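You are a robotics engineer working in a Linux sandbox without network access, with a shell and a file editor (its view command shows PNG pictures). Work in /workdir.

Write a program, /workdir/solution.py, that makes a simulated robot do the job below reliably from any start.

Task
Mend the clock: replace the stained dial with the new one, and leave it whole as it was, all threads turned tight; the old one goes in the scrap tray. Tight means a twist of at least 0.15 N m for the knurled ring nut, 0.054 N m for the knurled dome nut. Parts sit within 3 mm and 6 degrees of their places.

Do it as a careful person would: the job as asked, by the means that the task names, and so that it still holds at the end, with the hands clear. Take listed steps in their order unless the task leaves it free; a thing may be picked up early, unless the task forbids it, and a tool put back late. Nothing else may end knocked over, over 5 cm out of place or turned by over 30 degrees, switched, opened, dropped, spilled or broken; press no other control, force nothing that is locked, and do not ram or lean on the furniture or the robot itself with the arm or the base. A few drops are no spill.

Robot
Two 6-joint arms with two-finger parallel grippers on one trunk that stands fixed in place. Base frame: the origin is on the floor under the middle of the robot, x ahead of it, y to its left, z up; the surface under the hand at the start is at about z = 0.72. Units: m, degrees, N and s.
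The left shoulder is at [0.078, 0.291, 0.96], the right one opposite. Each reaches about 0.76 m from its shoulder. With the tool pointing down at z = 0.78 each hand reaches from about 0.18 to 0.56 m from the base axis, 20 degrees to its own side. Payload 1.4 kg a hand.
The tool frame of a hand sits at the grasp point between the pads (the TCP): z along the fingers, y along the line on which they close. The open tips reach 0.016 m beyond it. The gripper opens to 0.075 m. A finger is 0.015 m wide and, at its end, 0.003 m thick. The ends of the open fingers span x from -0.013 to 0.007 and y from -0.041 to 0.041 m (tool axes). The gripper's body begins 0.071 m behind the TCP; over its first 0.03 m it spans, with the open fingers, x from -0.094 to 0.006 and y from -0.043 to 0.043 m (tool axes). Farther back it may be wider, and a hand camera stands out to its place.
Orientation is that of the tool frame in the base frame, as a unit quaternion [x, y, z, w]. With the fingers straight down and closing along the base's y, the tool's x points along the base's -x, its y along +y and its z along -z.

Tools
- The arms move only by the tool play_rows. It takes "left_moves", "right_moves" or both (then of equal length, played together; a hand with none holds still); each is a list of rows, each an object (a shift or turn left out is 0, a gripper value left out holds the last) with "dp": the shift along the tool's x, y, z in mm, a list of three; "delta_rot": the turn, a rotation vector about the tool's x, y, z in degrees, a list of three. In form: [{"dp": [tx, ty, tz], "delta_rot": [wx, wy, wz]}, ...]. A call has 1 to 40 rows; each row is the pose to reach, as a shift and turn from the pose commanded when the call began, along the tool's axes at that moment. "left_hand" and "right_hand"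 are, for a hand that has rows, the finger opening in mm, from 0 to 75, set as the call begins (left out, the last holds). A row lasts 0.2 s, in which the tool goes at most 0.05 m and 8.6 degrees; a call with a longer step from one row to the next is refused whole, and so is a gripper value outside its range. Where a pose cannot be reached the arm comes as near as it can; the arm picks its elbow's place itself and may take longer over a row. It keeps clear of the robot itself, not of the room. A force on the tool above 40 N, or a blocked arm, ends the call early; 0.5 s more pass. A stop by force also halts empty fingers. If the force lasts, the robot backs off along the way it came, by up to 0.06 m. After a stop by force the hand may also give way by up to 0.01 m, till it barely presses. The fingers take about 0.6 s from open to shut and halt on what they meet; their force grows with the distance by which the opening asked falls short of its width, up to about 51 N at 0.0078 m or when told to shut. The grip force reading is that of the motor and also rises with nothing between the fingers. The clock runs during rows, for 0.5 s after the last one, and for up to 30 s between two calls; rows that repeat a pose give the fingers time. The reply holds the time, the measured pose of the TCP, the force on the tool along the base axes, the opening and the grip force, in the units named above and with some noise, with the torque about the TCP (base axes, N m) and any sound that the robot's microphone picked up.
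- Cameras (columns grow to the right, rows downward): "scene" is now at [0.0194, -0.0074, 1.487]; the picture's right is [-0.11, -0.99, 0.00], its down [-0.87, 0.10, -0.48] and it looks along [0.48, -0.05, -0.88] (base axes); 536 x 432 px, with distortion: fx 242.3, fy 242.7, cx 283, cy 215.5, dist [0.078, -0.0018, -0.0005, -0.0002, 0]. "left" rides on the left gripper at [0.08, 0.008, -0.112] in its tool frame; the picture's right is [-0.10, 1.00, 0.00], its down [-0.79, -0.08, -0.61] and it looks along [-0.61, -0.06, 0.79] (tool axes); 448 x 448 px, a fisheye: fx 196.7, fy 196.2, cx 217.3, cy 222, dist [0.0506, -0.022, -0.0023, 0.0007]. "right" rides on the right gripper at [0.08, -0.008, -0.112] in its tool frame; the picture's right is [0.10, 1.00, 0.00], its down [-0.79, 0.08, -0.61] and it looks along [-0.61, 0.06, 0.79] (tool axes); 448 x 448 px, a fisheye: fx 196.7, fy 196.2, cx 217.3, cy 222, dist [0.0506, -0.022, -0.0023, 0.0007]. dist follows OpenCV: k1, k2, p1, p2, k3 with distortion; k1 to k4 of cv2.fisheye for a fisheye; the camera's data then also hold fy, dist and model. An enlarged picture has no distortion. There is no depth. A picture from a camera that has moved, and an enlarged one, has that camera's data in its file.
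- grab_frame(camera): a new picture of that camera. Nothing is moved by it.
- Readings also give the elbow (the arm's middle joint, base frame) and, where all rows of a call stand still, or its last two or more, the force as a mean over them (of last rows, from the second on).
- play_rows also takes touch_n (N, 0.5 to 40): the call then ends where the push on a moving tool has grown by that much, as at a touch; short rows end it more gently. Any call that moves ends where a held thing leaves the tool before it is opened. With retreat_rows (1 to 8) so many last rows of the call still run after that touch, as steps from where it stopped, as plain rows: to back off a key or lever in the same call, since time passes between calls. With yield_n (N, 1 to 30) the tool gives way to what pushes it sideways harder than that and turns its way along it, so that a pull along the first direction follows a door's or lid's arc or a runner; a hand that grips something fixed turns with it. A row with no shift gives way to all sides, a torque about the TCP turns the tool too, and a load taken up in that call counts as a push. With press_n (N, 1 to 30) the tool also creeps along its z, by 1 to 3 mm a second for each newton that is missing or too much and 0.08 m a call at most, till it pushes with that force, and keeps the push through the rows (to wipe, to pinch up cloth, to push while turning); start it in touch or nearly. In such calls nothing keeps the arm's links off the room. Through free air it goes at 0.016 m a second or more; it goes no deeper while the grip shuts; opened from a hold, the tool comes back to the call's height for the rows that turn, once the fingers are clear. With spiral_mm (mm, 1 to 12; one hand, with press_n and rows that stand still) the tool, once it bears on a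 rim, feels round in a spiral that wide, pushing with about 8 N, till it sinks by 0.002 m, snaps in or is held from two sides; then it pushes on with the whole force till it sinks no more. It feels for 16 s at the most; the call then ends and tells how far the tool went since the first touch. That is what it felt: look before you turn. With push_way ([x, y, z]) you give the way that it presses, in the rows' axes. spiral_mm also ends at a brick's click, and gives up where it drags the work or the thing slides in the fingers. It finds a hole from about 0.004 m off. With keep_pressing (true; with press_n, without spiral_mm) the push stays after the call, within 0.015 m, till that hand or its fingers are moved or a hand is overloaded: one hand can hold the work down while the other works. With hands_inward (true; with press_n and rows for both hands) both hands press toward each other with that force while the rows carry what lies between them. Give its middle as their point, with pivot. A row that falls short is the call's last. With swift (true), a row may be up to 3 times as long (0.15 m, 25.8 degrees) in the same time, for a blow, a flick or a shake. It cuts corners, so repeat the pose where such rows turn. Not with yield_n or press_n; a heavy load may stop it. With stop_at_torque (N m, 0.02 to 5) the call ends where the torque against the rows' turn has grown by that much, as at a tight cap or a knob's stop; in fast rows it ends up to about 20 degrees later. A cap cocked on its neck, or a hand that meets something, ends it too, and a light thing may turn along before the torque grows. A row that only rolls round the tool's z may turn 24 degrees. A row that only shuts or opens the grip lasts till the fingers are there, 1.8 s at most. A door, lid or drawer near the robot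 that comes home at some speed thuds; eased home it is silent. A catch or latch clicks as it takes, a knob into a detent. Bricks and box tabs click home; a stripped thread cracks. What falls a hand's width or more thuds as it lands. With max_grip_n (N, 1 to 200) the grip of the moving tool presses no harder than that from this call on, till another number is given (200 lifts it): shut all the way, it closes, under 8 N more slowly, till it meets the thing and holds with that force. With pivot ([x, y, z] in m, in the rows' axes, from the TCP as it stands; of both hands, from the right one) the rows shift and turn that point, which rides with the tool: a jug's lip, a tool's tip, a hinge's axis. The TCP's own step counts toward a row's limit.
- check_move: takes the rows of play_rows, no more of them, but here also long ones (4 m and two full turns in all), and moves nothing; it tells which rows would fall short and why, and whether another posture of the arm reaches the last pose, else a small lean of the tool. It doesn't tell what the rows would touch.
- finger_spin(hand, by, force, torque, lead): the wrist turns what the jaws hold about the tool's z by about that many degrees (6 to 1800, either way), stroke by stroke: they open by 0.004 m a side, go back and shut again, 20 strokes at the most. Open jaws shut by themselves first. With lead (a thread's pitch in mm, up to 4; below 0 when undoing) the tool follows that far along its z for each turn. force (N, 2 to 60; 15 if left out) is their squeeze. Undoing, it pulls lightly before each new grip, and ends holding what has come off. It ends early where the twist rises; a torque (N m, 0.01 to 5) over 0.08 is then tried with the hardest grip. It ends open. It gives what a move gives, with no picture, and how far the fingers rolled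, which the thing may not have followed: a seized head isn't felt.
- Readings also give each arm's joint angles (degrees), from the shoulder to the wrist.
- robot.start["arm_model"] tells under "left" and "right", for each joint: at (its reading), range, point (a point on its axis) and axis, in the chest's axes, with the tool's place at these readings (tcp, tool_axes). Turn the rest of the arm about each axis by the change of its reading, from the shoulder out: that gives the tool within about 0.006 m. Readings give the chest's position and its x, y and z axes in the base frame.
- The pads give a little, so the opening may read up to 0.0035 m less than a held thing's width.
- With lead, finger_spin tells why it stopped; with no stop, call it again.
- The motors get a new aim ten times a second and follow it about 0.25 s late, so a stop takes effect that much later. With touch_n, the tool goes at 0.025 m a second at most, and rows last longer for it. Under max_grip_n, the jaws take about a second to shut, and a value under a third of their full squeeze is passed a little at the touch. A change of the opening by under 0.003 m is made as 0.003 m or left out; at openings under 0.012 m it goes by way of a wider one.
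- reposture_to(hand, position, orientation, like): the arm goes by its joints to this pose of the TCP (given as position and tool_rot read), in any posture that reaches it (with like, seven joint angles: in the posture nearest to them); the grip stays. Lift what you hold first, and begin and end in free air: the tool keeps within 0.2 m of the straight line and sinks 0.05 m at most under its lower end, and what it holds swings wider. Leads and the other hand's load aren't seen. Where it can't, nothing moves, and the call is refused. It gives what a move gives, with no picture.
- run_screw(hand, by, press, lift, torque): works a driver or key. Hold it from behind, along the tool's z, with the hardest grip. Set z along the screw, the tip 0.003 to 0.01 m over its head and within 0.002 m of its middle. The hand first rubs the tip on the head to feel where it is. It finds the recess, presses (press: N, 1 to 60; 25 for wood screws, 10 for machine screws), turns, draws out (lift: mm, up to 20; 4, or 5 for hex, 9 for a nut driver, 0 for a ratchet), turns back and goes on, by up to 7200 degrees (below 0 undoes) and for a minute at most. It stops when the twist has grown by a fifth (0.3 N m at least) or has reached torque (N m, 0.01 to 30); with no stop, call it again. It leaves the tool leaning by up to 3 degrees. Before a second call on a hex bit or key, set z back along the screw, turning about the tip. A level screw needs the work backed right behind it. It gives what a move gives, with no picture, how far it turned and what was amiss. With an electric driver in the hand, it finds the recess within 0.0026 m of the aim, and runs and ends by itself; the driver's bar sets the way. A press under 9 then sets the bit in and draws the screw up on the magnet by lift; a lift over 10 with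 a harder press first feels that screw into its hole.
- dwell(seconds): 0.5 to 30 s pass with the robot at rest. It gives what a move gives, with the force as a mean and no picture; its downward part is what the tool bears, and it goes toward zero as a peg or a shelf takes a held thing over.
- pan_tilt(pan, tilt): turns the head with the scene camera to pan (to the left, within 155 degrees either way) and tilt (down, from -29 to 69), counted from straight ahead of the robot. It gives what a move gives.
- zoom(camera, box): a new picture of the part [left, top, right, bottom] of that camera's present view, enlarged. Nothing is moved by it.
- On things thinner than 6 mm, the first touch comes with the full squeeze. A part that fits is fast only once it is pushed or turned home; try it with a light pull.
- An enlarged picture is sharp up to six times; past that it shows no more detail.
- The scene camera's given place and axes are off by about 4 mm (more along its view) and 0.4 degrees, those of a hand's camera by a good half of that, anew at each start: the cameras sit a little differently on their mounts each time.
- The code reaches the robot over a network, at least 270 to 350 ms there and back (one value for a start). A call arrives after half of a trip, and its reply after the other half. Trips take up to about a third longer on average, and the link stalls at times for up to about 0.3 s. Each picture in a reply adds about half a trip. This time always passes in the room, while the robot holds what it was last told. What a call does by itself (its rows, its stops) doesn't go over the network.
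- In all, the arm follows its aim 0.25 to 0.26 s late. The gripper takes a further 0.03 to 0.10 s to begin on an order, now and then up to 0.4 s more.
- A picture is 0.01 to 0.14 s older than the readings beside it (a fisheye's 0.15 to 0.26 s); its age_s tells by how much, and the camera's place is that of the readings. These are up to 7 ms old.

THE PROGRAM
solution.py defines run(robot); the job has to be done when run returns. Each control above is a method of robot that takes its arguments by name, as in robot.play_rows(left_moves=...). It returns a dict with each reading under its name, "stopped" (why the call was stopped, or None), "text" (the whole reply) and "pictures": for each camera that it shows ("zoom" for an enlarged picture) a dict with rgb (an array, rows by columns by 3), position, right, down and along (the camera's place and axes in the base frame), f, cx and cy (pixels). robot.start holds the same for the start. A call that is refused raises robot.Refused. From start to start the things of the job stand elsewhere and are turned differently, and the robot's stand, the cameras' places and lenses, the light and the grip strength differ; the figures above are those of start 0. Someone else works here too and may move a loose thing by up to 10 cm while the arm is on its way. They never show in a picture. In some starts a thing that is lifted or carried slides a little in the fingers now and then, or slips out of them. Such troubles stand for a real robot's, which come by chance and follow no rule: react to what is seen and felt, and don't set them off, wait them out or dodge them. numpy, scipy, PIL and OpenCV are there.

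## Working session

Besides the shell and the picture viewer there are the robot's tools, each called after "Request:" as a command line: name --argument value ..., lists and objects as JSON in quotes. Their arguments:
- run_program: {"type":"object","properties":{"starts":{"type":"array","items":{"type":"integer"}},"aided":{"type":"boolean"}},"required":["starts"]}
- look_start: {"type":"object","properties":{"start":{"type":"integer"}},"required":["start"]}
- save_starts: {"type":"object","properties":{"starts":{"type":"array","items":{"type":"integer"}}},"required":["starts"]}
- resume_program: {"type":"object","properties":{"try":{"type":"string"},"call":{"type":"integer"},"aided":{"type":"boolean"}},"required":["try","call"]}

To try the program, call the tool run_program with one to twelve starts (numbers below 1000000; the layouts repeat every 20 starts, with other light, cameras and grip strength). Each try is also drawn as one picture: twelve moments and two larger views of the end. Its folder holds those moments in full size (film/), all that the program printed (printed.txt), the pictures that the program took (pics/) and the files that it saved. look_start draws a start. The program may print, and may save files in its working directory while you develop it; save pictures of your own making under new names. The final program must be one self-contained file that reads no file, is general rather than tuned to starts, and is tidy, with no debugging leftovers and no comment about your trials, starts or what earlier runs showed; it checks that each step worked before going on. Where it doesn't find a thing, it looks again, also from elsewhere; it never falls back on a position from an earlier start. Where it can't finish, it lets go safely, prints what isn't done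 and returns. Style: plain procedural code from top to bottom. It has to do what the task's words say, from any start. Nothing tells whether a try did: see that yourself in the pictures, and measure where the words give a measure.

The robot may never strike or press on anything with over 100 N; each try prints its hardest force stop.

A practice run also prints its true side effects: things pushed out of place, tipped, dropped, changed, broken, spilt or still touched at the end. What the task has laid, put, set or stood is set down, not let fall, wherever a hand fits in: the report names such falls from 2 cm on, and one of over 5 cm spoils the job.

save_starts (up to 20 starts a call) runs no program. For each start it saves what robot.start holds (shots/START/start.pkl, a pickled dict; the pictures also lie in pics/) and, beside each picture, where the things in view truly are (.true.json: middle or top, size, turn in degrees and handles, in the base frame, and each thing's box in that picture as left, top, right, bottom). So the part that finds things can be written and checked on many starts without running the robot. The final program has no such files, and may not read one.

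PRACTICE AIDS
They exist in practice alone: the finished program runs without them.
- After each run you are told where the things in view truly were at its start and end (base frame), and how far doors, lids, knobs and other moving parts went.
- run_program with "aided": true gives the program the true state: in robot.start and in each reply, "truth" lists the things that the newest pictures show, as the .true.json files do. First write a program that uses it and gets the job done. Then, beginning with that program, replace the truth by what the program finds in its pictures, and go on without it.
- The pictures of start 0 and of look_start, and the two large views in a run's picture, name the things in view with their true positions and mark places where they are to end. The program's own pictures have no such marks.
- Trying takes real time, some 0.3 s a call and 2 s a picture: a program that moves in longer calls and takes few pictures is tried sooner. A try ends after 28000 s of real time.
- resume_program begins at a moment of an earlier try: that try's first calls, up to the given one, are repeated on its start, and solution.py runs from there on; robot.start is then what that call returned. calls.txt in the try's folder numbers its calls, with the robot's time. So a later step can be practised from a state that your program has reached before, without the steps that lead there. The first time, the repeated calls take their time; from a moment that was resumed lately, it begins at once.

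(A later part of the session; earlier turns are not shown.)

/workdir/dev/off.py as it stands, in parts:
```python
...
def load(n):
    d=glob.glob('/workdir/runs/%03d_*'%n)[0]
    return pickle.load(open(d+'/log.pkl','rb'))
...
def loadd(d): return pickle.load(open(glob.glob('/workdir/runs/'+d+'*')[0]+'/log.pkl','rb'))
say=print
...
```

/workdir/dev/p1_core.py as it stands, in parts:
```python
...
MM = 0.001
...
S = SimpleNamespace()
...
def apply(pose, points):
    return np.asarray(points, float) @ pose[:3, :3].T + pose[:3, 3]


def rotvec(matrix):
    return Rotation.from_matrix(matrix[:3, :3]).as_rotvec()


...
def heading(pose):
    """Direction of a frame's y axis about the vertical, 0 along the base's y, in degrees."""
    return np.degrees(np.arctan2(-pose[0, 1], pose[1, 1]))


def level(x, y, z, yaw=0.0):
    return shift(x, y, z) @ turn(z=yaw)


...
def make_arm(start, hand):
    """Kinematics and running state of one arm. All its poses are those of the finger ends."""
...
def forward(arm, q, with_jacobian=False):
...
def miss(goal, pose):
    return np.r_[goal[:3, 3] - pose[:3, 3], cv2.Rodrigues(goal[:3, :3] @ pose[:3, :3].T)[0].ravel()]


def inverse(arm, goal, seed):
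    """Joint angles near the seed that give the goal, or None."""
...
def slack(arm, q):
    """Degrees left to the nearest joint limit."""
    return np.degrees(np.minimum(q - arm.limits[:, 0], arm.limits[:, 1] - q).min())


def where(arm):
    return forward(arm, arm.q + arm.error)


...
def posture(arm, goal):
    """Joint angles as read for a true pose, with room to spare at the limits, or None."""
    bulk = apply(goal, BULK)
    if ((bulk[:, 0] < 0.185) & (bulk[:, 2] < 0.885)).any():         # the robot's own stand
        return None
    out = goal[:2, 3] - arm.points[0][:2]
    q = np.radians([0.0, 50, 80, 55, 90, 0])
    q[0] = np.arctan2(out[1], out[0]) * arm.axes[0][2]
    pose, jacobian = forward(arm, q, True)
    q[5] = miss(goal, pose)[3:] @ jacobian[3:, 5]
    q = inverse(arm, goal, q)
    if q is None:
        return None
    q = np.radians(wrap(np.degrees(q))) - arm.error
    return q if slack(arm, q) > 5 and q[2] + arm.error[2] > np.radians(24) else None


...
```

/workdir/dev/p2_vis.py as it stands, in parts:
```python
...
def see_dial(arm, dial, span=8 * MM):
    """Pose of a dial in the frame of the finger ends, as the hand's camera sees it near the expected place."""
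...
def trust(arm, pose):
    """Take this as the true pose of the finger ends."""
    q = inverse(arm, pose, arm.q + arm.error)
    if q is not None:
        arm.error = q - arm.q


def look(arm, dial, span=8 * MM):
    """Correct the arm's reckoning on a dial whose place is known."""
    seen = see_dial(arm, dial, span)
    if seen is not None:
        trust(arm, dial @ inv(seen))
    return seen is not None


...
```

```bash
cd /workdir/dev; cat p3_scene.py p4_work.py p5_dial.py
```

```text
# ---------------------------------------------------------------- the table as the head sees it

AREA = level(0.42, 0, 0, -90)       # middle of the part of the table that the hands can reach
CELL = 2.5 * MM


def take_overview():
    S.overview = call("grab_frame", camera="scene")["pictures"]["scene"]
    S.head = camera_pose(S.overview)


def top_view(height):
    """The overview as seen from straight above at this height, and the base's x, y, z of each pixel."""
    points = apply(AREA, grid(0.55, CELL, height)[80:-90])
    return sample(S.overview, inv(S.head), points).astype(np.float32), points


def find_rims(height):
    """Poses at which a square gold rim seems to lie at this height, the likeliest first."""
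    view, points = top_view(height)
    gold = cv2.GaussianBlur(goldness(view), (0, 0), 0.8)
    yaws, square, scores = np.arange(0, 90, 6), grid(0.075, CELL), []
    for yaw in yaws:
        total = 0
        for side in range(4):
            x, y, _ = np.moveaxis(apply(turn(z=-yaw - 90 * side), square), 2, 0)
            rim, inside = (np.exp(-((y - at) / CELL) ** 2) * (np.abs(x) < 0.042) for at in (0.053, 0.043))
            contrast = cv2.filter2D(gold, -1, rim / rim.sum() - inside / inside.sum())
            total = total + np.sqrt(np.clip(contrast, 0, 0.3))
        scores.append(total)
    best, which, poses = np.max(scores, axis=0), np.argmax(scores, axis=0), []
    for _ in range(8):
        _, score, _, (column, row) = cv2.minMaxLoc(best)
        if score > 0.6:
            poses.append(level(*points[row, column], yaws[which[row, column]] - 90))
        cv2.circle(best, (column, row), int(0.07 / CELL), 0, -1)
    return poses


def confirm_dial(guess, height):
    """Read the print of a supposed dial in an enlarged picture; gives its pose if its face lies at this height."""
    pose = inv(S.head) @ level(*guess[:2, 3], height, heading(guess))
    picture = zoom("scene", apply(pose, ring(75 * MM)))
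    if picture is None:
        return None
    yaws = [quarter + off for quarter in (0, 90, 180, 270) for off in (-4, 0, 4)]
    pose, score = match_face(picture, pose, 16 * MM, yaws, (0.98, 1.02))
    pose, ticks = fit_ticks(picture, pose, 100.0) if score > 0.3 else (pose, 0)
    pose = S.head @ pose
    if ticks < 10 or abs(pose[2, 3] - height) > 15 * MM:
        return None
    ray = pose[:3, 3] - S.head[:3, 3]
    return level(*(S.head[:3, 3] + ray * (height - S.head[2, 3]) / ray[2]), heading(pose))


def redness(rgb):
    return (rgb[..., 0] - np.maximum(rgb[..., 1], rgb[..., 2])) / (rgb[..., 0] + 20)


def find_dial(height, avoid=()):
    """A dial whose face lies at this height, away from the given poses."""
    for guess in find_rims(height + 8 * MM):
        if all(norm(guess[:2, 3] - pose[:2, 3]) > 0.08 for pose in avoid):
            dial = confirm_dial(guess, height)
            if dial is not None:
                return dial
    return None


def find_tray():
    view, points = top_view(TABLE + 16 * MM)
    red = cv2.morphologyEx((redness(view) > 0.45).astype(np.uint8), cv2.MORPH_OPEN, np.ones((3, 3)))
    for outline in cv2.findContours(red, cv2.RETR_EXTERNAL, cv2.CHAIN_APPROX_NONE)[0]:
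        (column, row), sides, angle = cv2.minAreaRect(outline)
        if all(0.15 < side * CELL < 0.21 for side in sides) and cv2.contourArea(outline) > 0.8 * np.prod(sides):
            return level(*points[int(row), int(column), :2], TABLE + 4 * MM, -angle)
    return None


def search(what, finder):
    """Run a finder on new overviews, with the head turned several ways, until it gives something."""
    for pan, tilt in ((0, 60), (18, 55), (-18, 55), (0, 68), (0, 48)):
        if norm(np.subtract(S.reply["head pan, tilt"], (pan, tilt))) > 3:
            call("pan_tilt", pan=pan, tilt=tilt)
            S.overview = None
        if S.overview is None:
            take_overview()
        found = finder()
        if found is not None:
            return found
        S.overview = None
    raise Trouble("the %s is nowhere to be seen" % what)


def clearance():
    """For each pixel of the top view: how far the nearest thing or table edge is, and where the pixel lies."""
    view, points = top_view(TABLE)
    view = cv2.GaussianBlur(view, (0, 0), 1.0) + 10
    light = view.mean(axis=2)
    tint = view / light[..., None]
    near = np.abs(norm(points[..., :2] - S.clock[:2, 3], axis=2) - 0.14) < 0.03
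    bare = norm(tint - np.median(tint[near], axis=0), axis=2) < 0.12
    bare &= np.abs(np.log(light / np.median(light[near]))) < 0.45
    for pose, half in ((S.clock, 0.08), (S.dial, 0.07), (S.tray, 0.09)):
        bare &= np.abs(apply(inv(pose), points)[..., :2]).max(axis=2) > half
    return cv2.distanceTransform(np.pad(bare, 1).astype(np.uint8), cv2.DIST_L2, 5)[1:-1, 1:-1] * CELL, points


# ---------------------------------------------------------------- working on the shaft
# Heights are counted from the face of the dial on the clock.

DEPTH = 2 * MM                # the finger ends stay this far over a gripped part's underside
SHAFT = 31 * MM               # height of the shaft's tip
ABOVE = 50 * MM               # a height at which the finger ends clear everything on the clock


def hold(pose, z, yaw=0.0, pitch=None):
    """Pose of finger ends that straddle the axis of a frame; at yaw 0 the camera is on its -y side."""
    return pose @ level(0, 0, z, 90 + yaw) @ DOWN @ turn(y=-(S.pitch if pitch is None else pitch))


def height(arm):
    return where(arm)[2, 3] - S.clock[2, 3]


def choose_arm():
    """The arm, lean of the tool and range of yaw that turn things on the shaft best."""
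    arms = sorted(S.arms.values(), key=lambda arm: norm(arm.points[0][:2] - S.clock[:2, 3]))
    for pitch in (0, 4, 8, 12):
        for arm in arms:
            span = [0, 0]
            for end, step in ((0, -6), (1, 6)):
                while abs(span[end]) < 220 and posture(arm, hold(S.clock, ABOVE, span[end] + step, pitch)) is not None:
                    span[end] += step
            if span[1] - span[0] > 180 and span[0] < -12 and span[1] > 12:
                S.arm, S.pitch, S.span = arm, pitch, (span[0] + 6, span[1] - 6)
                return
    raise Trouble("neither hand reaches the clock")


def choose_spots(parts):
    """A bare place on the table for each part, near the clock and within the working arm's reach."""
    room, points = clearance()
    local = apply(inv(S.clock), points)
    cost = 0.3 * norm(local[..., :2], axis=2) + 0.15 * norm(points[..., :2] - S.arm.points[0][:2], axis=2)
    for part in parts:
        ahead = apply(inv(AREA), points + S.clock[:3, 1] * part.blade)[..., :2] - apply(inv(AREA), points[0, 0])[:2]
        ahead = cv2.remap(room, *np.moveaxis(ahead * [1, -1] / CELL, 2, 0).astype(np.float32), cv2.INTER_LINEAR)
        score = np.minimum(np.minimum(room, ahead + 0.02), 0.05) - cost - (local[..., 1] > 0)
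        for index in np.argsort(-score, axis=None)[:4000:20]:
            part.spot = level(*points.reshape(-1, 3)[index], heading(S.clock))
            if room.flat[index] > 0.025 and all(posture(S.arm, hold(part.spot, z)) is not None for z in (0, 0.09)):
                break
        else:
            raise Trouble("there is no room to lay the %s down" % part.name)
        for end in (0, part.blade):
            taken = norm(points - apply(part.spot, (0, end, 0)), axis=2)
            room = np.minimum(room, np.maximum(taken - 0.008, 0)).astype(np.float32)


def home(arm, goal, dial=None, side=2 * MM, up=1.2 * MM, hop=7 * MM):
    """Hop onto a pose from above until the finger ends are on it; with a dial, as measured on that dial."""
    for attempt in range(8):
        error = miss(goal, where(arm))
        if attempt or norm(error[:2]) > side or abs(error[2]) > up:
            move(arm, shift(z=hop) @ goal, goal, step=4 * MM)
            learn_sag(arm, 0.7)
        if dial is not None and not look(arm, dial):
            raise Trouble("the dial is out of sight")
        error = miss(goal, where(arm))
        slackness = 1 + 0.12 * attempt
        if norm(error[:2]) < side * slackness and abs(error[2]) < up * slackness:
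            return
    raise Trouble("the %s hand does not get to its place" % arm.name)


def swing(arm, heights, yaws, wait=0, end=(), **options):
    """Turn the fingers about the shaft between two yaws while their height changes, after so many rows of waiting."""
    count = int(abs(yaws[1] - yaws[0]) / 14) + 1
    goals = [hold(S.clock, np.interp(share, np.linspace(0, 1, len(heights)), heights), np.interp(share, (0, 1), yaws))
             for share in np.arange(1, count + 1) / count]
    return play(arm, [arm.want] * wait + line(arm, goals + list(end), spin=15), swift=True, **options)


def holding(arm, part):
    return abs(arm.gap - part.width + 1.2 * MM) < 2.2 * MM


def come_over(arm, yaw=0.0):
    """Bring the hand over the shaft and correct its reckoning there."""
    travel(arm, hold(S.clock, ABOVE + 10 * MM, yaw))
    if not look(arm, S.clock, 12 * MM):
        raise Trouble("the dial is out of sight")


def unscrew(part):
    arm, (first, last) = S.arm, S.span
    wide, z = part.width + 10 * MM, part.seat + DEPTH
    come_over(arm, first)
    move(arm, hold(S.clock, ABOVE - 5 * MM, first), gap=wide)
    look(arm, S.clock)
    for stroke in range(30):
        home(arm, hold(S.clock, z, first), S.clock if stroke % 3 == 0 else None, up=1.5 * MM)
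        before = height(arm)
        swing(arm, (z, z + 7 * MM), (first, last), wait=5, gap=0, max_grip_n=30)
        dbg('turned', stroke, before / MM, part.name)
        if height(arm) > before + 2.5 * MM and holding(arm, part):
            move(arm, hold(S.clock, z + 16 * MM, last), step=3 * MM)
            if height(arm) > before + 9 * MM and holding(arm, part):
                move(arm, hold(S.clock, SHAFT + 10 * MM, last), step=5 * MM)
                part.rise = z - part.seat - DEPTH
                return
        z += part.lead * (last - first) / 360
        swing(arm, (z + 6 * MM,), (last, first), wait=2, end=[hold(S.clock, z + rise * MM, first) for rise in (3, 0)], gap=wide)
        learn_sag(arm, 0.4)
    raise Trouble("the %s does not come off" % part.name)


def pull(part):
    arm, z = S.arm, part.seat + DEPTH
    come_over(arm)
    move(arm, hold(S.clock, ABOVE - 10 * MM), gap=part.width + 12 * MM)
    look(arm, S.clock)
    home(arm, hold(S.clock, z), S.clock)
    fingers(arm, 0, 5, max_grip_n=45)
    before = height(arm)
    snap(arm, 30 * MM)
    for lift in range(10, 100, 6):
        move(arm, hold(S.clock, z + lift * MM), step=3 * MM)
        dbg('pull', lift, before / MM)
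        if height(arm) > before + 5 * MM:
            break
    move(arm, hold(S.clock, SHAFT + 12 * MM), step=4 * MM)


def park(part):
    arm = S.arm
    travel(arm, hold(S.clock, SHAFT + 12 * MM))
    snap(arm, 30 * MM)
    move(arm, hold(part.spot, SLAB + PLATE + SHAFT + 12 * MM), hold(part.spot, 14 * MM), step=20 * MM)
    move(arm, hold(part.spot, -8 * MM), step=3 * MM)
    dbg('down', part.name)
    snap(arm, 30 * MM)
    fingers(arm, part.width + 14 * MM)
    snap(arm, 30 * MM)
    move(arm, hold(part.spot, 25 * MM), step=6 * MM)
    snap(arm, 40 * MM, (0, 0, 0.025))
    dbg('parked', part.name)
    move(arm, hold(part.spot, SLAB + PLATE + ABOVE))
    part.pose = part.spot


# ---------------------------------------------------------------- moving the dials

WALL = 53 * MM                # from a dial's middle to the middle of its rim
CARRY = TABLE + SLAB + PLATE + SHAFT + 14 * MM      # a dial's face at this height clears the shaft


def raised(pose, z):
    return shift(z=z - pose[2, 3]) @ pose


def crowding(goal):
    """How badly a hand at this pose crowds the case, the tray, the parts on the table and what stands behind."""
    points = apply(goal, BULK)
    over = points[:, 2] - TABLE
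    boxes = [(S.clock @ shift(y=-6 * MM), 76 * MM, SLAB + 2 * MM), (S.clock, 15 * MM, 75 * MM)]
    boxes += [(part.pose, 12 * MM + part.blade, part.height + 4 * MM) for part in S.parts if part.pose is not None]
    boxes += [(S.tray, 85 * MM, 30 * MM)] if norm(goal[:2, 3] - S.tray[:2, 3]) > 0.08 else []
    cost = 0.0
    for pose, half, top in boxes:
        room = np.abs(apply(inv(pose), points)[:, :2]).max(axis=1) - half
        cost += (np.clip(1 - room / (12 * MM), 0, 3) * (over < top)).max() * 2
    behind = apply(inv(S.clock), points)[:, 1] - 0.4 * over - 0.11
    return cost + max(behind.max(), 0) / 0.04 + 5 * (over[2:] < 12 * MM).any()


def grip_costs(arm, dial):
    """For each way to take a dial by its rim, how awkward it is at this place; infinite if out of reach."""
    costs = []
    for grip in RIM_GRIPS:
        ends = [posture(arm, pose @ grip) for pose in (raised(dial, CARRY), dial)]
        if any(q is None for q in ends):
            costs.append(np.inf)
        else:
            stretch = max(0, 50 - np.degrees(ends[0][2])) / 40 + max(0, 14 - min(slack(arm, q) for q in ends)) / 10
            costs.append(crowding(dial @ grip) + stretch + np.degrees(np.arccos(-grip[2, 2])) / 40)
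    return np.array(costs)


def best_carry(source, goals):
    """The cheapest (cost, arm, grip, goal) that takes a dial from the source to one of the goals."""
    best = (np.inf, None, None, None)
    for arm in S.arms.values():
        first = grip_costs(arm, source)
        for goal in goals if np.isfinite(first).any() else ():
            costs = first + grip_costs(arm, goal)
            if costs.min() < best[0]:
                best = (costs.min(), arm, RIM_GRIPS[costs.argmin()], goal)
    return best


RIM_GRIPS = [hold(turn(z=wall) @ shift(WALL), 5.5 * MM * abs(np.sin(np.radians(pitch))), yaw, pitch)
             for wall in (0, 90, 180, 270) for yaw in (0, 180) for pitch in (0, 12, -12, 24, -24, 36)]
```

```bash
cd /workdir/dev; cat dev_hooks.py e_common.py e12.py mk.sh lay.py off.py mon.py; ls ../runs
```

```text
# ======== dev only
import pickle, json, os, sys, traceback, copy
np.set_printoptions(precision=2, suppress=True, linewidth=200)
LOG=[]
_call=call
def snapshot():
    return copy.deepcopy({k:v for k,v in vars(S).items() if k not in ('robot','lenses','picture','reply','dbg','overview')})
def call(name, **kw):
    r=_call(name,**kw)
    S.n=getattr(S,'n',0)+1
    LOG.append((name,copy.deepcopy(kw),r,snapshot(),[f.name for f in traceback.extract_stack()[:-1] if f.filename.endswith('solution.py')][2:]))
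    if 'left_position' in r:
        ex=[l for l in r['text'].split('\n') if not l.startswith(('left_','right_','chest','head','time_s')) and 'joints allow' not in l]
        if ex: say('   [%d %s]'%(S.n,name),[x[:150] for x in ex])
    return r
def checkpoint(name):
    say('== checkpoint',name,'call',S.n)
    d=snapshot(); d['lenses']=S.lenses; d['reply']=S.reply
    pickle.dump(d,open('ck_%s.pkl'%name,'wb'))
def restore(robot,path):
    vars(S).update(pickle.load(open(path,'rb'))); S.robot=robot; S.overview=None
def truth(name,r=None):
    for t in (r or S.reply).get('truth',[]):
        if t['name']==name and 'centre' in t: return t
def st(arm,tag='',ref=None):
    ref=S.clock if ref is None else ref
    P=inv(ref)@where(arm); r=S.reply
    print('%-10s n=%d t=%.0f'%(tag,S.n,r['time_s']),'tip',P[:3,3]/MM,'z',np.degrees(P[:2,2]),'yaw %.1f'%wrap(heading(P)-90),'gap %.1f'%(arm.gap/MM),'grip',r[arm.name+'_grip_force'],'F',r[arm.name+'_force'],'Tz',r[arm.name+'_torque'][2])
def run(robot):
    try: main(robot)
    except Exception as e:
        say(traceback.format_exc(limit=-4)); print('EXC',repr(e))
    finally:
        pickle.dump(LOG,open('log.pkl','wb'))
def begin(robot):
    S.robot=robot; S.reply=robot.start; S.lenses=robot.start['pictures']; S.n=0
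    S.arms={h:make_arm(robot.start,h) for h in ('left','right')}
    LOG.append(('start',{},robot.start,snapshot(),[]))
def snap(arm,half=22*MM,at=(0,0,0)):
    return zoom(arm.name,apply(inv(arm.eye)@shift(*at),np.vstack([ring(half,-8*MM),ring(half,8*MM)])))
def say(*a): print(*a,file=DBG,flush=True)
DBG=open('dbg.txt','w')
def dbg(tag,*more,arm=None):
    arm=arm or S.arm; P=inv(S.clock)@where(arm); r=S.reply; ex=[]
    for m in more:
        t=isinstance(m,str) and [t for t in r.get('truth',[]) if m in t['name'] and 'centre' in t]
        ex.append('%s yaw %s tilt %s z %s'%(t[0]['centre'][:2],t[0]['yaw'],t[0]['tilt'],t[0]['foot_top_z'][0]) if t else '%.1f'%m if isinstance(m,float) else str(m))
    say('%s n%d t%.0f'%(tag,S.n,r['time_s']),(P[:3,3]/MM).round(1),'tilt',np.degrees(P[:2,2]).round(1),'gap %.1f'%(arm.gap/MM),'F',r[arm.name+'_force'],'T',r[arm.name+'_torque'][2],'lag6 %.1f'%np.degrees(arm.aim-arm.q)[5],*ex)
def setup(robot):
    begin(robot); S.overview=None
    S.parts=[make_part('dome nut',14,25,12,lead=0.7),make_part('minute hand',13,17,8,blade=45.5),make_part('hour hand',16,8,8,blade=31),make_part('ring nut',24,0,7,lead=0.75)]
    for arm in S.arms.values(): rest(arm)
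    S.clock=search('clock',lambda:find_dial(TABLE+SLAB+PLATE)); S.dial=search('new dial',lambda:find_dial(TABLE+PLATE,[S.clock])); S.tray=search('tray',find_tray)
    choose_arm(); choose_spots(S.parts)
    print(S.arm.name,S.pitch,S.span,[(inv(S.clock)@p.spot)[:2,3] for p in S.parts])
    travel(S.arm,hold(S.parts[0].spot,0.09),gap=75*MM); print('eye',calibrate_eye(S.arm))
def main(robot):
    setup(robot)
    for p in S.parts:
        checkpoint(p.name.split()[0])
        (unscrew if p.lead else pull)(p); park(p)
    checkpoint('bare')
    come_over(S.arm); snap(S.arm,40*MM,(0,0,0.05))
#!/bin/sh
cd /workdir/dev; cat p[0-9]_*.py dev_hooks.py e_common.py $1 > ../solution.py; python3 -m py_compile ../solution.py; date
LAY={0:(.481,.028,-135,.619,.126,-58),1:(.42,-.04,-90,.557,.153,165),2:(.42,-.09,-90,.442,.132,98),3:(.47,.06,-90,.397,.371,-177),4:(.32,-.09,-90,.275,.202,134),5:(.32,-.09,-90,.357,.1,129),6:(.37,-.14,-90,.351,.104,-52),7:(.42,-.04,-90,.445,.212,-76),8:(.42,-.04,-90,.533,.198,11),9:(.42,-.04,-90,.434,.178,-106),10:(.481,.028,-135,.602,.169,18),11:(.42,-.04,-90,.441,.205,166),12:(.42,-.04,-90,.578,.222,133),13:(.42,-.04,-90,.459,.29,125),14:(.47,-.14,-90,.615,.016,-5),15:(.42,-.04,-90,.518,.187,176),16:(.37,-.09,-90,.425,.152,112),17:(.47,.06,-90,.553,.216,87),18:(.47,-.04,-90,.375,.163,-31),19:(.32,-.14,-90,.38,.078,-151)}
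import glob,pickle,os
for f in sorted(glob.glob('/workdir/dev/p[0-9]_*.py')): exec(compile(open(f).read(),f,'exec'))
np.set_printoptions(precision=2, suppress=True, linewidth=200)
def load(n):
    d=glob.glob('/workdir/runs/%03d_*'%n)[0]
    return pickle.load(open(d+'/log.pkl','rb'))
def ent(L,n): return [e for e in L if e[3].get('n')==n][0]
def pic(e): return list(e[2]['pictures'].values())[0]
def show(img,name='a'):
    if isinstance(img,list):
        h=max(i.shape[0] for i in img); img=np.hstack([np.pad(i if i.ndim==3 else np.dstack([i]*3),((0,h-i.shape[0]),(0,2),(0,0))) for i in img])
    img=np.clip(img,0,255).astype(np.uint8)
    cv2.imwrite(f'/workdir/pics/{name}.png',img[...,::-1] if img.ndim==3 else img)
def gridlines(im,step):
    im=im.copy(); im[::step]=im[::step]*0.5+[0,127,0]; im[:,::step]=im[:,::step]*0.5+[0,127,0]; return im
def loadd(d): return pickle.load(open(glob.glob('/workdir/runs/'+d+'*')[0]+'/log.pkl','rb'))
say=print
def overlay(picture,part,pose,half=0.03):
    cell=0.0002; m=outline(part,inv(pose)[:3,3],0,cell); h=len(m)//2
    im=sample(picture,pose,grid(h*cell,cell)).astype(np.float32); im=255*(im/255)**0.7
    e=cv2.Canny((m*255).astype(np.uint8),50,100)>0; im[e]=[0,255,0]
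    if part.blade: im=im[:h+70,h-90:h+90]
    return im
# usage: mon.py run cols width call numbers...  (pictures by call index in log)
import sys,pickle,glob,cv2,numpy as np
d=glob.glob('/workdir/runs/%03d_*'%int(sys.argv[1]))[0] if sys.argv[1].isdigit() else sys.argv[1]
L=pickle.load(open(d+'/log.pkl','rb')); cols,w=int(sys.argv[2]),int(sys.argv[3])
P={(e[3].get('n',0)):(e,p) for e in L for p in e[2].get('pictures',{}).values()}
sel=[]
for a in sys.argv[4:]:
    if a.isdigit(): sel.append(int(a))
    elif '-' in a and a[0].isdigit(): lo,hi=map(int,a.split('-')); sel+=[k for k in P if lo<=k<=hi]
    else: sel+=[k for k,(e,p) in P.items() if a in e[4]]
ims=[]
for k in sel:
    if k not in P: continue
    im=P[k][1]['rgb']; s=w/max(im.shape[:2]); im=cv2.resize(im,None,fx=s,fy=s,interpolation=cv2.INTER_AREA if s<1 else cv2.INTER_CUBIC)
    im=(255*(im/255.)**0.8).astype(np.uint8)
    c=np.zeros((w,w,3),np.uint8); c[:im.shape[0],:im.shape[1]]=im[:w,:w]; cv2.putText(c,str(k),(4,16),0,0.55,(0,255,0),2); ims.append(c)
cols=min(cols,len(ims))
while len(ims)%cols: ims.append(np.zeros_like(ims[0]))
cv2.imwrite('/workdir/pics/a.png',np.vstack([np.hstack(ims[i:i+cols]) for i in range(0,len(ims),cols)])[...,::-1])
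002_start1
003_start3
004_start2
005_start2
006_start2
007_start2
008_start2
009_start2
010_start2
010_start3
010_start5
011_start2
012_start2
013_start2
014_start2
014_start3
014_start5
015_start0
015_start1
015_start14
015_start3
016_start0
016_start2
017_start2
```

View /workdir/start0/pics/000_scene.png

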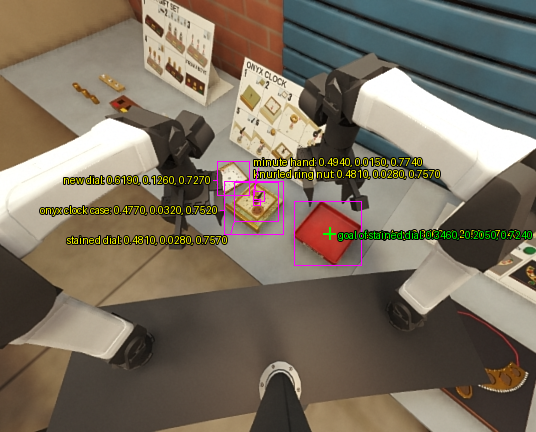

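```bash
cd /workdir; ls runs/016_start0 runs/016_start0/film | head -50; cat dev/e13.py; python3 -c "
import json
d=json.load(open('shots/0/pics/000_scene.true.json')) if __import__('os').path.exists('shots/0/pics/000_scene.true.json') else None
print(json.dumps(d)[:3000])"; ls shots/0 shots/0/*
```

```text
runs/016_start0:
calls.txt
ck_bare.pkl
ck_dome.pkl
ck_hour.pkl
ck_minute.pkl
ck_ring.pkl
film
film.png
log.pkl
pics
printed.txt
solution.py

runs/016_start0/film:
00_0s.png
01_21s.png
02_48s.png
03_73s.png
04_93s.png
05_121s.png
06_145s.png
07_184s.png
08_232s.png
09_287s.png
10_361s.png
11_427s.png
def brief(y):
    r=S.reply; a=S.arm; t=truth('knurled ring nut'); P=inv(S.clock)@where(a)
    say('y%.1f T%.2f lag%.1f nut %s xyz'%(y,r[a.name+'_torque'][2],np.degrees(a.aim-a.q)[5],t and t['yaw']),(P[:3,3]/MM).round(1),'gap %.1f grip %.0f'%(a.gap/MM,r[a.name+'_grip_force']))
def main(robot):
    restore(robot,'/workdir/runs/016_start2/ck_ring.pkl'); arm=S.arm
    come_over(arm); move(arm,hold(S.clock,0.04),gap=32*MM); look(arm,S.clock)
    home(arm,hold(S.clock,1.5*MM),S.clock,side=1.2*MM,up=0.8*MM)
    fingers(arm,0,6,max_grip_n=200); brief(0)
    for y in [1,2,3,4,5,7,10,15,20,30,45,60,45,30,25,20,15,12,9,6,4,2,0,-2,-4,-6,-9,-12,-16,-20,-25,-30]:
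        move(arm,hold(S.clock,1.5*MM,y),step=4*MM,spin=3); brief(y)
    fingers(arm,32*MM); move(arm,hold(S.clock,0.06))
    origin=inv(forward(arm,arm.aim)@inv(TIP))
    for y in (0,-0.15,-0.3):
      for z in (0.722,0.77,0.81):
        out=[]
        for yaw in (0,-60):
          for x in np.arange(0.32,0.1,-0.015):
            st_=origin@level(x,y,z,yaw)@DOWN@inv(TIP)
            r=robot.check_move(right_moves=[{'dp':(st_[:3,3]/MM).tolist(),'delta_rot':np.degrees(rotvec(st_)).tolist()}])
            if 'short by' in r['text']: break
          out.append('%.3f'%x)
        say(y,z,out,r['text'][:110])
{"time_s": 0.0, "things": [{"name": "new dial", "centre": [0.619, 0.126, 0.727], "size": [0.11, 0.11, 0.014], "yaw": -58.0, "tilt": 0, "foot_top_z": [0.72, 0.734], "box": [217, 161, 249, 195]}, {"name": "knurled ring nut", "centre": [0.481, 0.028, 0.757], "size": [0.024, 0.024, 0.007], "yaw": -135.0, "tilt": 0, "foot_top_z": [0.753, 0.76], "box": [253, 199, 260, 205]}, {"name": "minute hand", "centre": [0.494, 0.015, 0.774], "size": [0.013, 0.052, 0.008], "yaw": -135.0, "tilt": 0, "foot_top_z": [0.77, 0.778], "box": [253, 191, 264, 201]}, {"name": "stained dial", "centre": [0.481, 0.028, 0.757], "size": [0.11, 0.11, 0.014], "yaw": -135.0, "tilt": 0, "foot_top_z": [0.75, 0.764], "box": [234, 182, 278, 221]}, {"name": "scrap tray", "top": [0.346, -0.205, 0.724], "size": [0.162, 0.162], "yaw": -135.0}, {"name": "scrap tray", "centre": [0.346, -0.205, 0.734], "size": [0.17, 0.17, 0.028], "yaw": -135.0, "tilt": 0, "foot_top_z": [0.72, 0.748], "box": [294, 201, 361, 265]}, {"name": "onyx clock case", "centre": [0.477, 0.032, 0.752], "size": [0.152, 0.152, 0.064], "yaw": -135.0, "tilt": 0, "foot_top_z": [0.72, 0.784], "box": [224, 181, 283, 234]}, {"name": "round gem", "centre":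 [0.148, -0.304, 0.726], "size": [0.02, 0.02, 0.012], "yaw": -135.0, "tilt": 0, "foot_top_z": [0.72, 0.733]}, {"name": "square gem", "centre": [0.148, -0.403, 0.726], "size": [0.019, 0.019, 0.012], "yaw": -155.0, "tilt": 0, "foot_top_z": [0.72, 0.733]}]}
shots/0/start.pkl

shots/0:
pics
start.pkl

shots/0/pics:
000_left.json
000_left.png
000_left.true.json
000_right.json
000_right.png
000_right.true.json
000_scene.json
000_scene.png
000_scene.true.json
```

```bash
cd /workdir/dev; python3 - <<'EOF'
import re
s=open('p1_core.py').read()
s=s.replace('''    if ((bulk[:, 0] < 0.185) & (bulk[:, 2] < 0.885)).any():         # the robot's own stand
        return None
    out = goal[:2, 3] - arm.points[0][:2]
    q = np.radians([0.0, 50, 80, 55, 90, 0])
    q[0] = np.arctan2(out[1], out[0]) * arm.axes[0][2]
    pose, jacobian = forward(arm, q, True)
    q[5] = miss(goal, pose)[3:] @ jacobian[3:, 5]
    q = inverse(arm, goal, q)
''','''    out = apply(goal, (0, 0, -0.2))[:2] - arm.points[0][:2]
    if norm(out) > 0.6 or ((bulk[:, 0] < 0.19) & (bulk[:, 2] < 0.885)).any():       # too far, or in the robot's stand
        return None
    q = np.radians([0.0, 50, 80, 55, 90, 0])
    q[0] = np.arctan2(out[1], out[0]) * arm.axes[0][2]
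    pose, jacobian = forward(arm, q, True)
    q[5] = miss(goal, pose)[3:] @ jacobian[3:, 5]
    q = inverse(arm, goal, q) if slack(arm, q) > -20 else None
''')
open('p1_core.py','w').write(s)
s=open('p2_vis.py').read()
s=s.replace('''    """Correct the arm's reckoning on a dial whose place is known."""
    seen = see_dial(arm, dial, span)
    if seen is not None:
        trust(arm, dial @ inv(seen))
    return seen is not None
''','''    """Correct the arm's reckoning on a dial, or the dial's pose if it has plainly been moved."""
    seen = see_dial(arm, dial, span)
    if seen is None:
        return False
    found = where(arm) @ seen
    say('   look n%d' % S.n, (inv(dial) @ found)[:3, 3] / MM, np.degrees(rotvec(inv(dial) @ found)))
    if arm.error.any() and norm(found[:2, 3] - dial[:2, 3]) > 15 * MM:
        dial[:] = level(*found[:2, 3], dial[2, 3], heading(found))
    trust(arm, dial @ inv(seen))
    return True
''')
open('p2_vis.py','w').write(s)
EOF
python3 - <<'EOF'
import sys; sys.path.insert(0,'/workdir/dev')
from off import *
st=pickle.load(open('/workdir/shots/0/start.pkl','rb'))
a=make_arm(st,'left'); print(np.degrees(a.limits)); print(a.points, a.axes, a.rest)
print([ (t['name'],t.get('centre'),t.get('yaw')) for t in loadd('016_start2')[-1][2].get('truth',[])])
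EOF
cat ../runs/016_start0/printed.txt | tail -30 | cut -c1-220
```

```text
[[-148.  173.]
 [ -88.  118.]
 [   2.  175.]
 [ -88.   88.]
 [   2.  178.]
 [-118.  118.]]
[[0.06 0.3  0.92]
 [0.08 0.29 0.96]
 [0.12 0.27 1.22]
 [0.34 0.15 1.21]
 [0.38 0.13 1.14]
 [0.34 0.15 1.11]] [[ 0.    0.   -1.  ]
 [ 0.47  0.88  0.  ]
 [ 0.47  0.88  0.  ]
 [ 0.47  0.88  0.  ]
 [ 0.88 -0.47 -0.02]
 [ 0.01 -0.02  1.  ]] [[-1.    0.   -0.01  0.29]
 [ 0.    1.    0.02  0.15]
 [ 0.01  0.02 -1.    0.96]
 [ 0.    0.    0.    1.  ]]
[('new dial', [0.442, 0.132, 0.727], 98.0), ('knurled ring nut', [0.41, -0.094, 0.757], -89.0), ('hour hand', [0.281, -0.084, 0.724], -91.0), ('minute hand', [0.313, -0.203, 0.724], -89.0), ('knurled dome nut', [0.289, -0.135, 0.726], -19.0), ('stained dial', [0.41, -0.094, 0.757], -90.0), ('scrap tray', None, -90.0), ('onyx clock case', [0.404, -0.094, 0.752], -90.0), ('khus attar vial', [0.36, 0.475, 0.75], -55.0), ('rose attar vial', [0.41, 0.395, 0.75], -78.0), ('scrap tray', [0.49, -0.35, 0.734], -90.0), ('leaflet', [0.691, 0.013, 0.853], -85.0), ('jasmine attar vial', [0.49, 0.475, 0.75], -110.0), ('attar gift stand', [0.44, 0.655, 0.732], -90.0)]
down n64 t174 [  18.3 -133.6  -34.5] tilt [-0.   8.2] gap 13.0 F [1.1, -0.4, 2.5] T 0.0 lag6 -0.8 [0.385, 0.101] yaw -111.0 tilt 1 z 0.72
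parked n69 t180 [  16.2 -132.3   -3.7] tilt [-0.1  8.3] gap 27.9 F [-0.6, -0.5, -1.3] T -0.03 lag6 -0.4 [0.385, 0.101] yaw -111.0 tilt 0 z 0.72
== checkpoint minute call 70
   [83 play_rows t=200] ['heard: pop']
pull n83 t200 [-0.8  1.9 33.4] tilt [0.  8.2] gap 11.9 F [-0.4, 0.3, -2.8] T 0.02 lag6 -0.0 10 16.7
down n88 t210 [  89.6 -149.4  -35.9] tilt [-0.1  8.5] gap 11.9 F [-0.3, 0.3, 3.9] T -0.03 lag6 0.3 [0.335, 0.045] yaw -135.0 tilt 1 z 0.721
parked n93 t215 [  85.8 -147.4   -3.9] tilt [-0.9  8.6] gap 26.8 F [-0.6, -0.1, -1.5] T 0.01 lag6 0.4 [0.335, 0.045] yaw -135.0 tilt 0 z 0.72
== checkpoint hour call 94
pull n105 t232 [-0.2  0.8 10.8] tilt [0.2 7.9] gap 14.8 F [1.6, 0.2, -5.0] T -0.01 lag6 -0.0 10 9.6
pull n106 t233 [-0.3  0.3 11.1] tilt [0.2 7.8] gap 14.8 F [1.5, -1.2, -5.5] T -0.01 lag6 -0.0 16 9.6
pull n107 t234 [ 0.2 -0.1 11.5] tilt [0.3 7.7] gap 14.8 F [-0.6, -0.1, -10.1] T -0.04 lag6 -0.1 22 9.6
   [108 play_rows t=236] ['heard: pop']
pull n108 t236 [-0.6  4.9 40.9] tilt [-0.   9.1] gap 14.8 F [3.7, -2.1, -0.4] T -0.04 lag6 -0.2 28 9.6
down n113 t245 [ -38.7 -146.8  -36.1] tilt [-0.   7.7] gap 14.8 F [0.1, 0.4, 6.0] T 0.02 lag6 -0.8 [0.424, 0.147] yaw -134.0 tilt 0 z 0.72
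parked n118 t250 [ -39.7 -144.9   -7.2] tilt [-0.1  8.2] gap 29.9 F [0.2, -1.1, -2.5] T 0.01 lag6 -0.6 [0.424, 0.147] yaw -134.0 tilt 0 z 0.72
== checkpoint ring call 119
turned n126 t267 [ 0.7 -0.7  1.7] tilt [-6.7 -4.1] gap 22.9 F [0.6, -2.4, -3.8] T -0.05 lag6 0.3 0 2.3 [0.481, 0.028] yaw 74.0 tilt 0 z 0.754
turned n130 t281 [ 0.7 -0.9  1.7] tilt [-6.3 -4.1] gap 22.9 F [-2.7, 1.0, -3.4] T -0.05 lag6 0.4 1 2.6 [0.48, 0.028] yaw -76.0 tilt 0 z 0.754
turned n134 t294 [ 0.3 -1.   2.1] tilt [-6.6 -4.1] gap 22.9 F [5.2, -4.6, -2.3] T -0.05 lag6 0.2 2 2.7 [0.48, 0.028] yaw 134.0 tilt 0 z 0.755
turned n137 t305 [ 0.2 -0.9  4.1] tilt [-6.6 -4.1] gap 22.9 F [7.7, -5.5, -3.0] T -0.06 lag6 0.4 3 3.0 [0.48, 0.029] yaw -17.0 tilt 0 z 0.755
turned n139 t316 [-0.3 -1.6  2.7] tilt [-6.5 -4.4] gap 22.9 F [5.8, -3.6, -2.7] T -0.09 lag6 0.3 4 2.6 [0.48, 0.029] yaw -168.0 tilt 0 z 0.756
turned n142 t327 [ 1.1 -0.9  4. ] tilt [-6.3 -4.6] gap 22.9 F [3.3, -2.6, -3.0] T -0.07 lag6 0.5 5 3.0 [0.48, 0.029] yaw 41.0 tilt 0 z 0.756
turned n150 t345 [ 0.1 -1.5  6.8] tilt [-6.5 -4.7] gap 22.9 F [2.9, -2.4, -3.3] T -0.05 lag6 0.8 6 6.0 [0.48, 0.029] yaw -109.0 tilt 0 z 0.757
turned n155 t361 [ 1.5 -1.   5.3] tilt [-6.2 -4.6] gap 22.9 F [1.6, -2.1, -2.8] T -0.09 lag6 0.3 7 4.1 [0.48, 0.028] yaw 100.0 tilt 0 z 0.758
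turned n161 t378 [ 1.1 -0.7  7.6] tilt [-6.3 -4.1] gap 22.9 F [6.4, -5.2, -2.7] T -0.06 lag6 0.2 8 6.6 [0.48, 0.028] yaw -51.0 tilt 0 z 0.758
turned n165 t391 [ 3.  -0.9  5.5] tilt [-6.1 -4.3] gap 22.9 F [8.5, -5.2, -4.6] T -0.04 lag6 0.2 9 6.2 [0.48, 0.028] yaw 158.0 tilt 0 z 0.759
turned n168 t403 [ 0.3  0.9 14.8] tilt [-6.7 -3.9] gap 22.7 F [6.0, -4.5, -1.0] T -0.05 lag6 0.3 10 6.1 [0.482, 0.028] yaw 8.0 tilt 0 z 0.767
down n174 t416 [132.3 -64.2 -33.9] tilt [0.  8.1] gap 22.7 F [-0.9, 1.1, 3.2] T 0.02 lag6 0.1 [0.345, -0.029] yaw -112.0 tilt 1 z 0.72
parked n179 t421 [132.2 -62.9  -5.7] tilt [0.1 8. ] gap 37.6 F [-1.1, 0.8, -0.9] T 0.01 lag6 0.2 [0.345, -0.029] yaw -112.0 tilt 0 z 0.72
== checkpoint bare call 180
```

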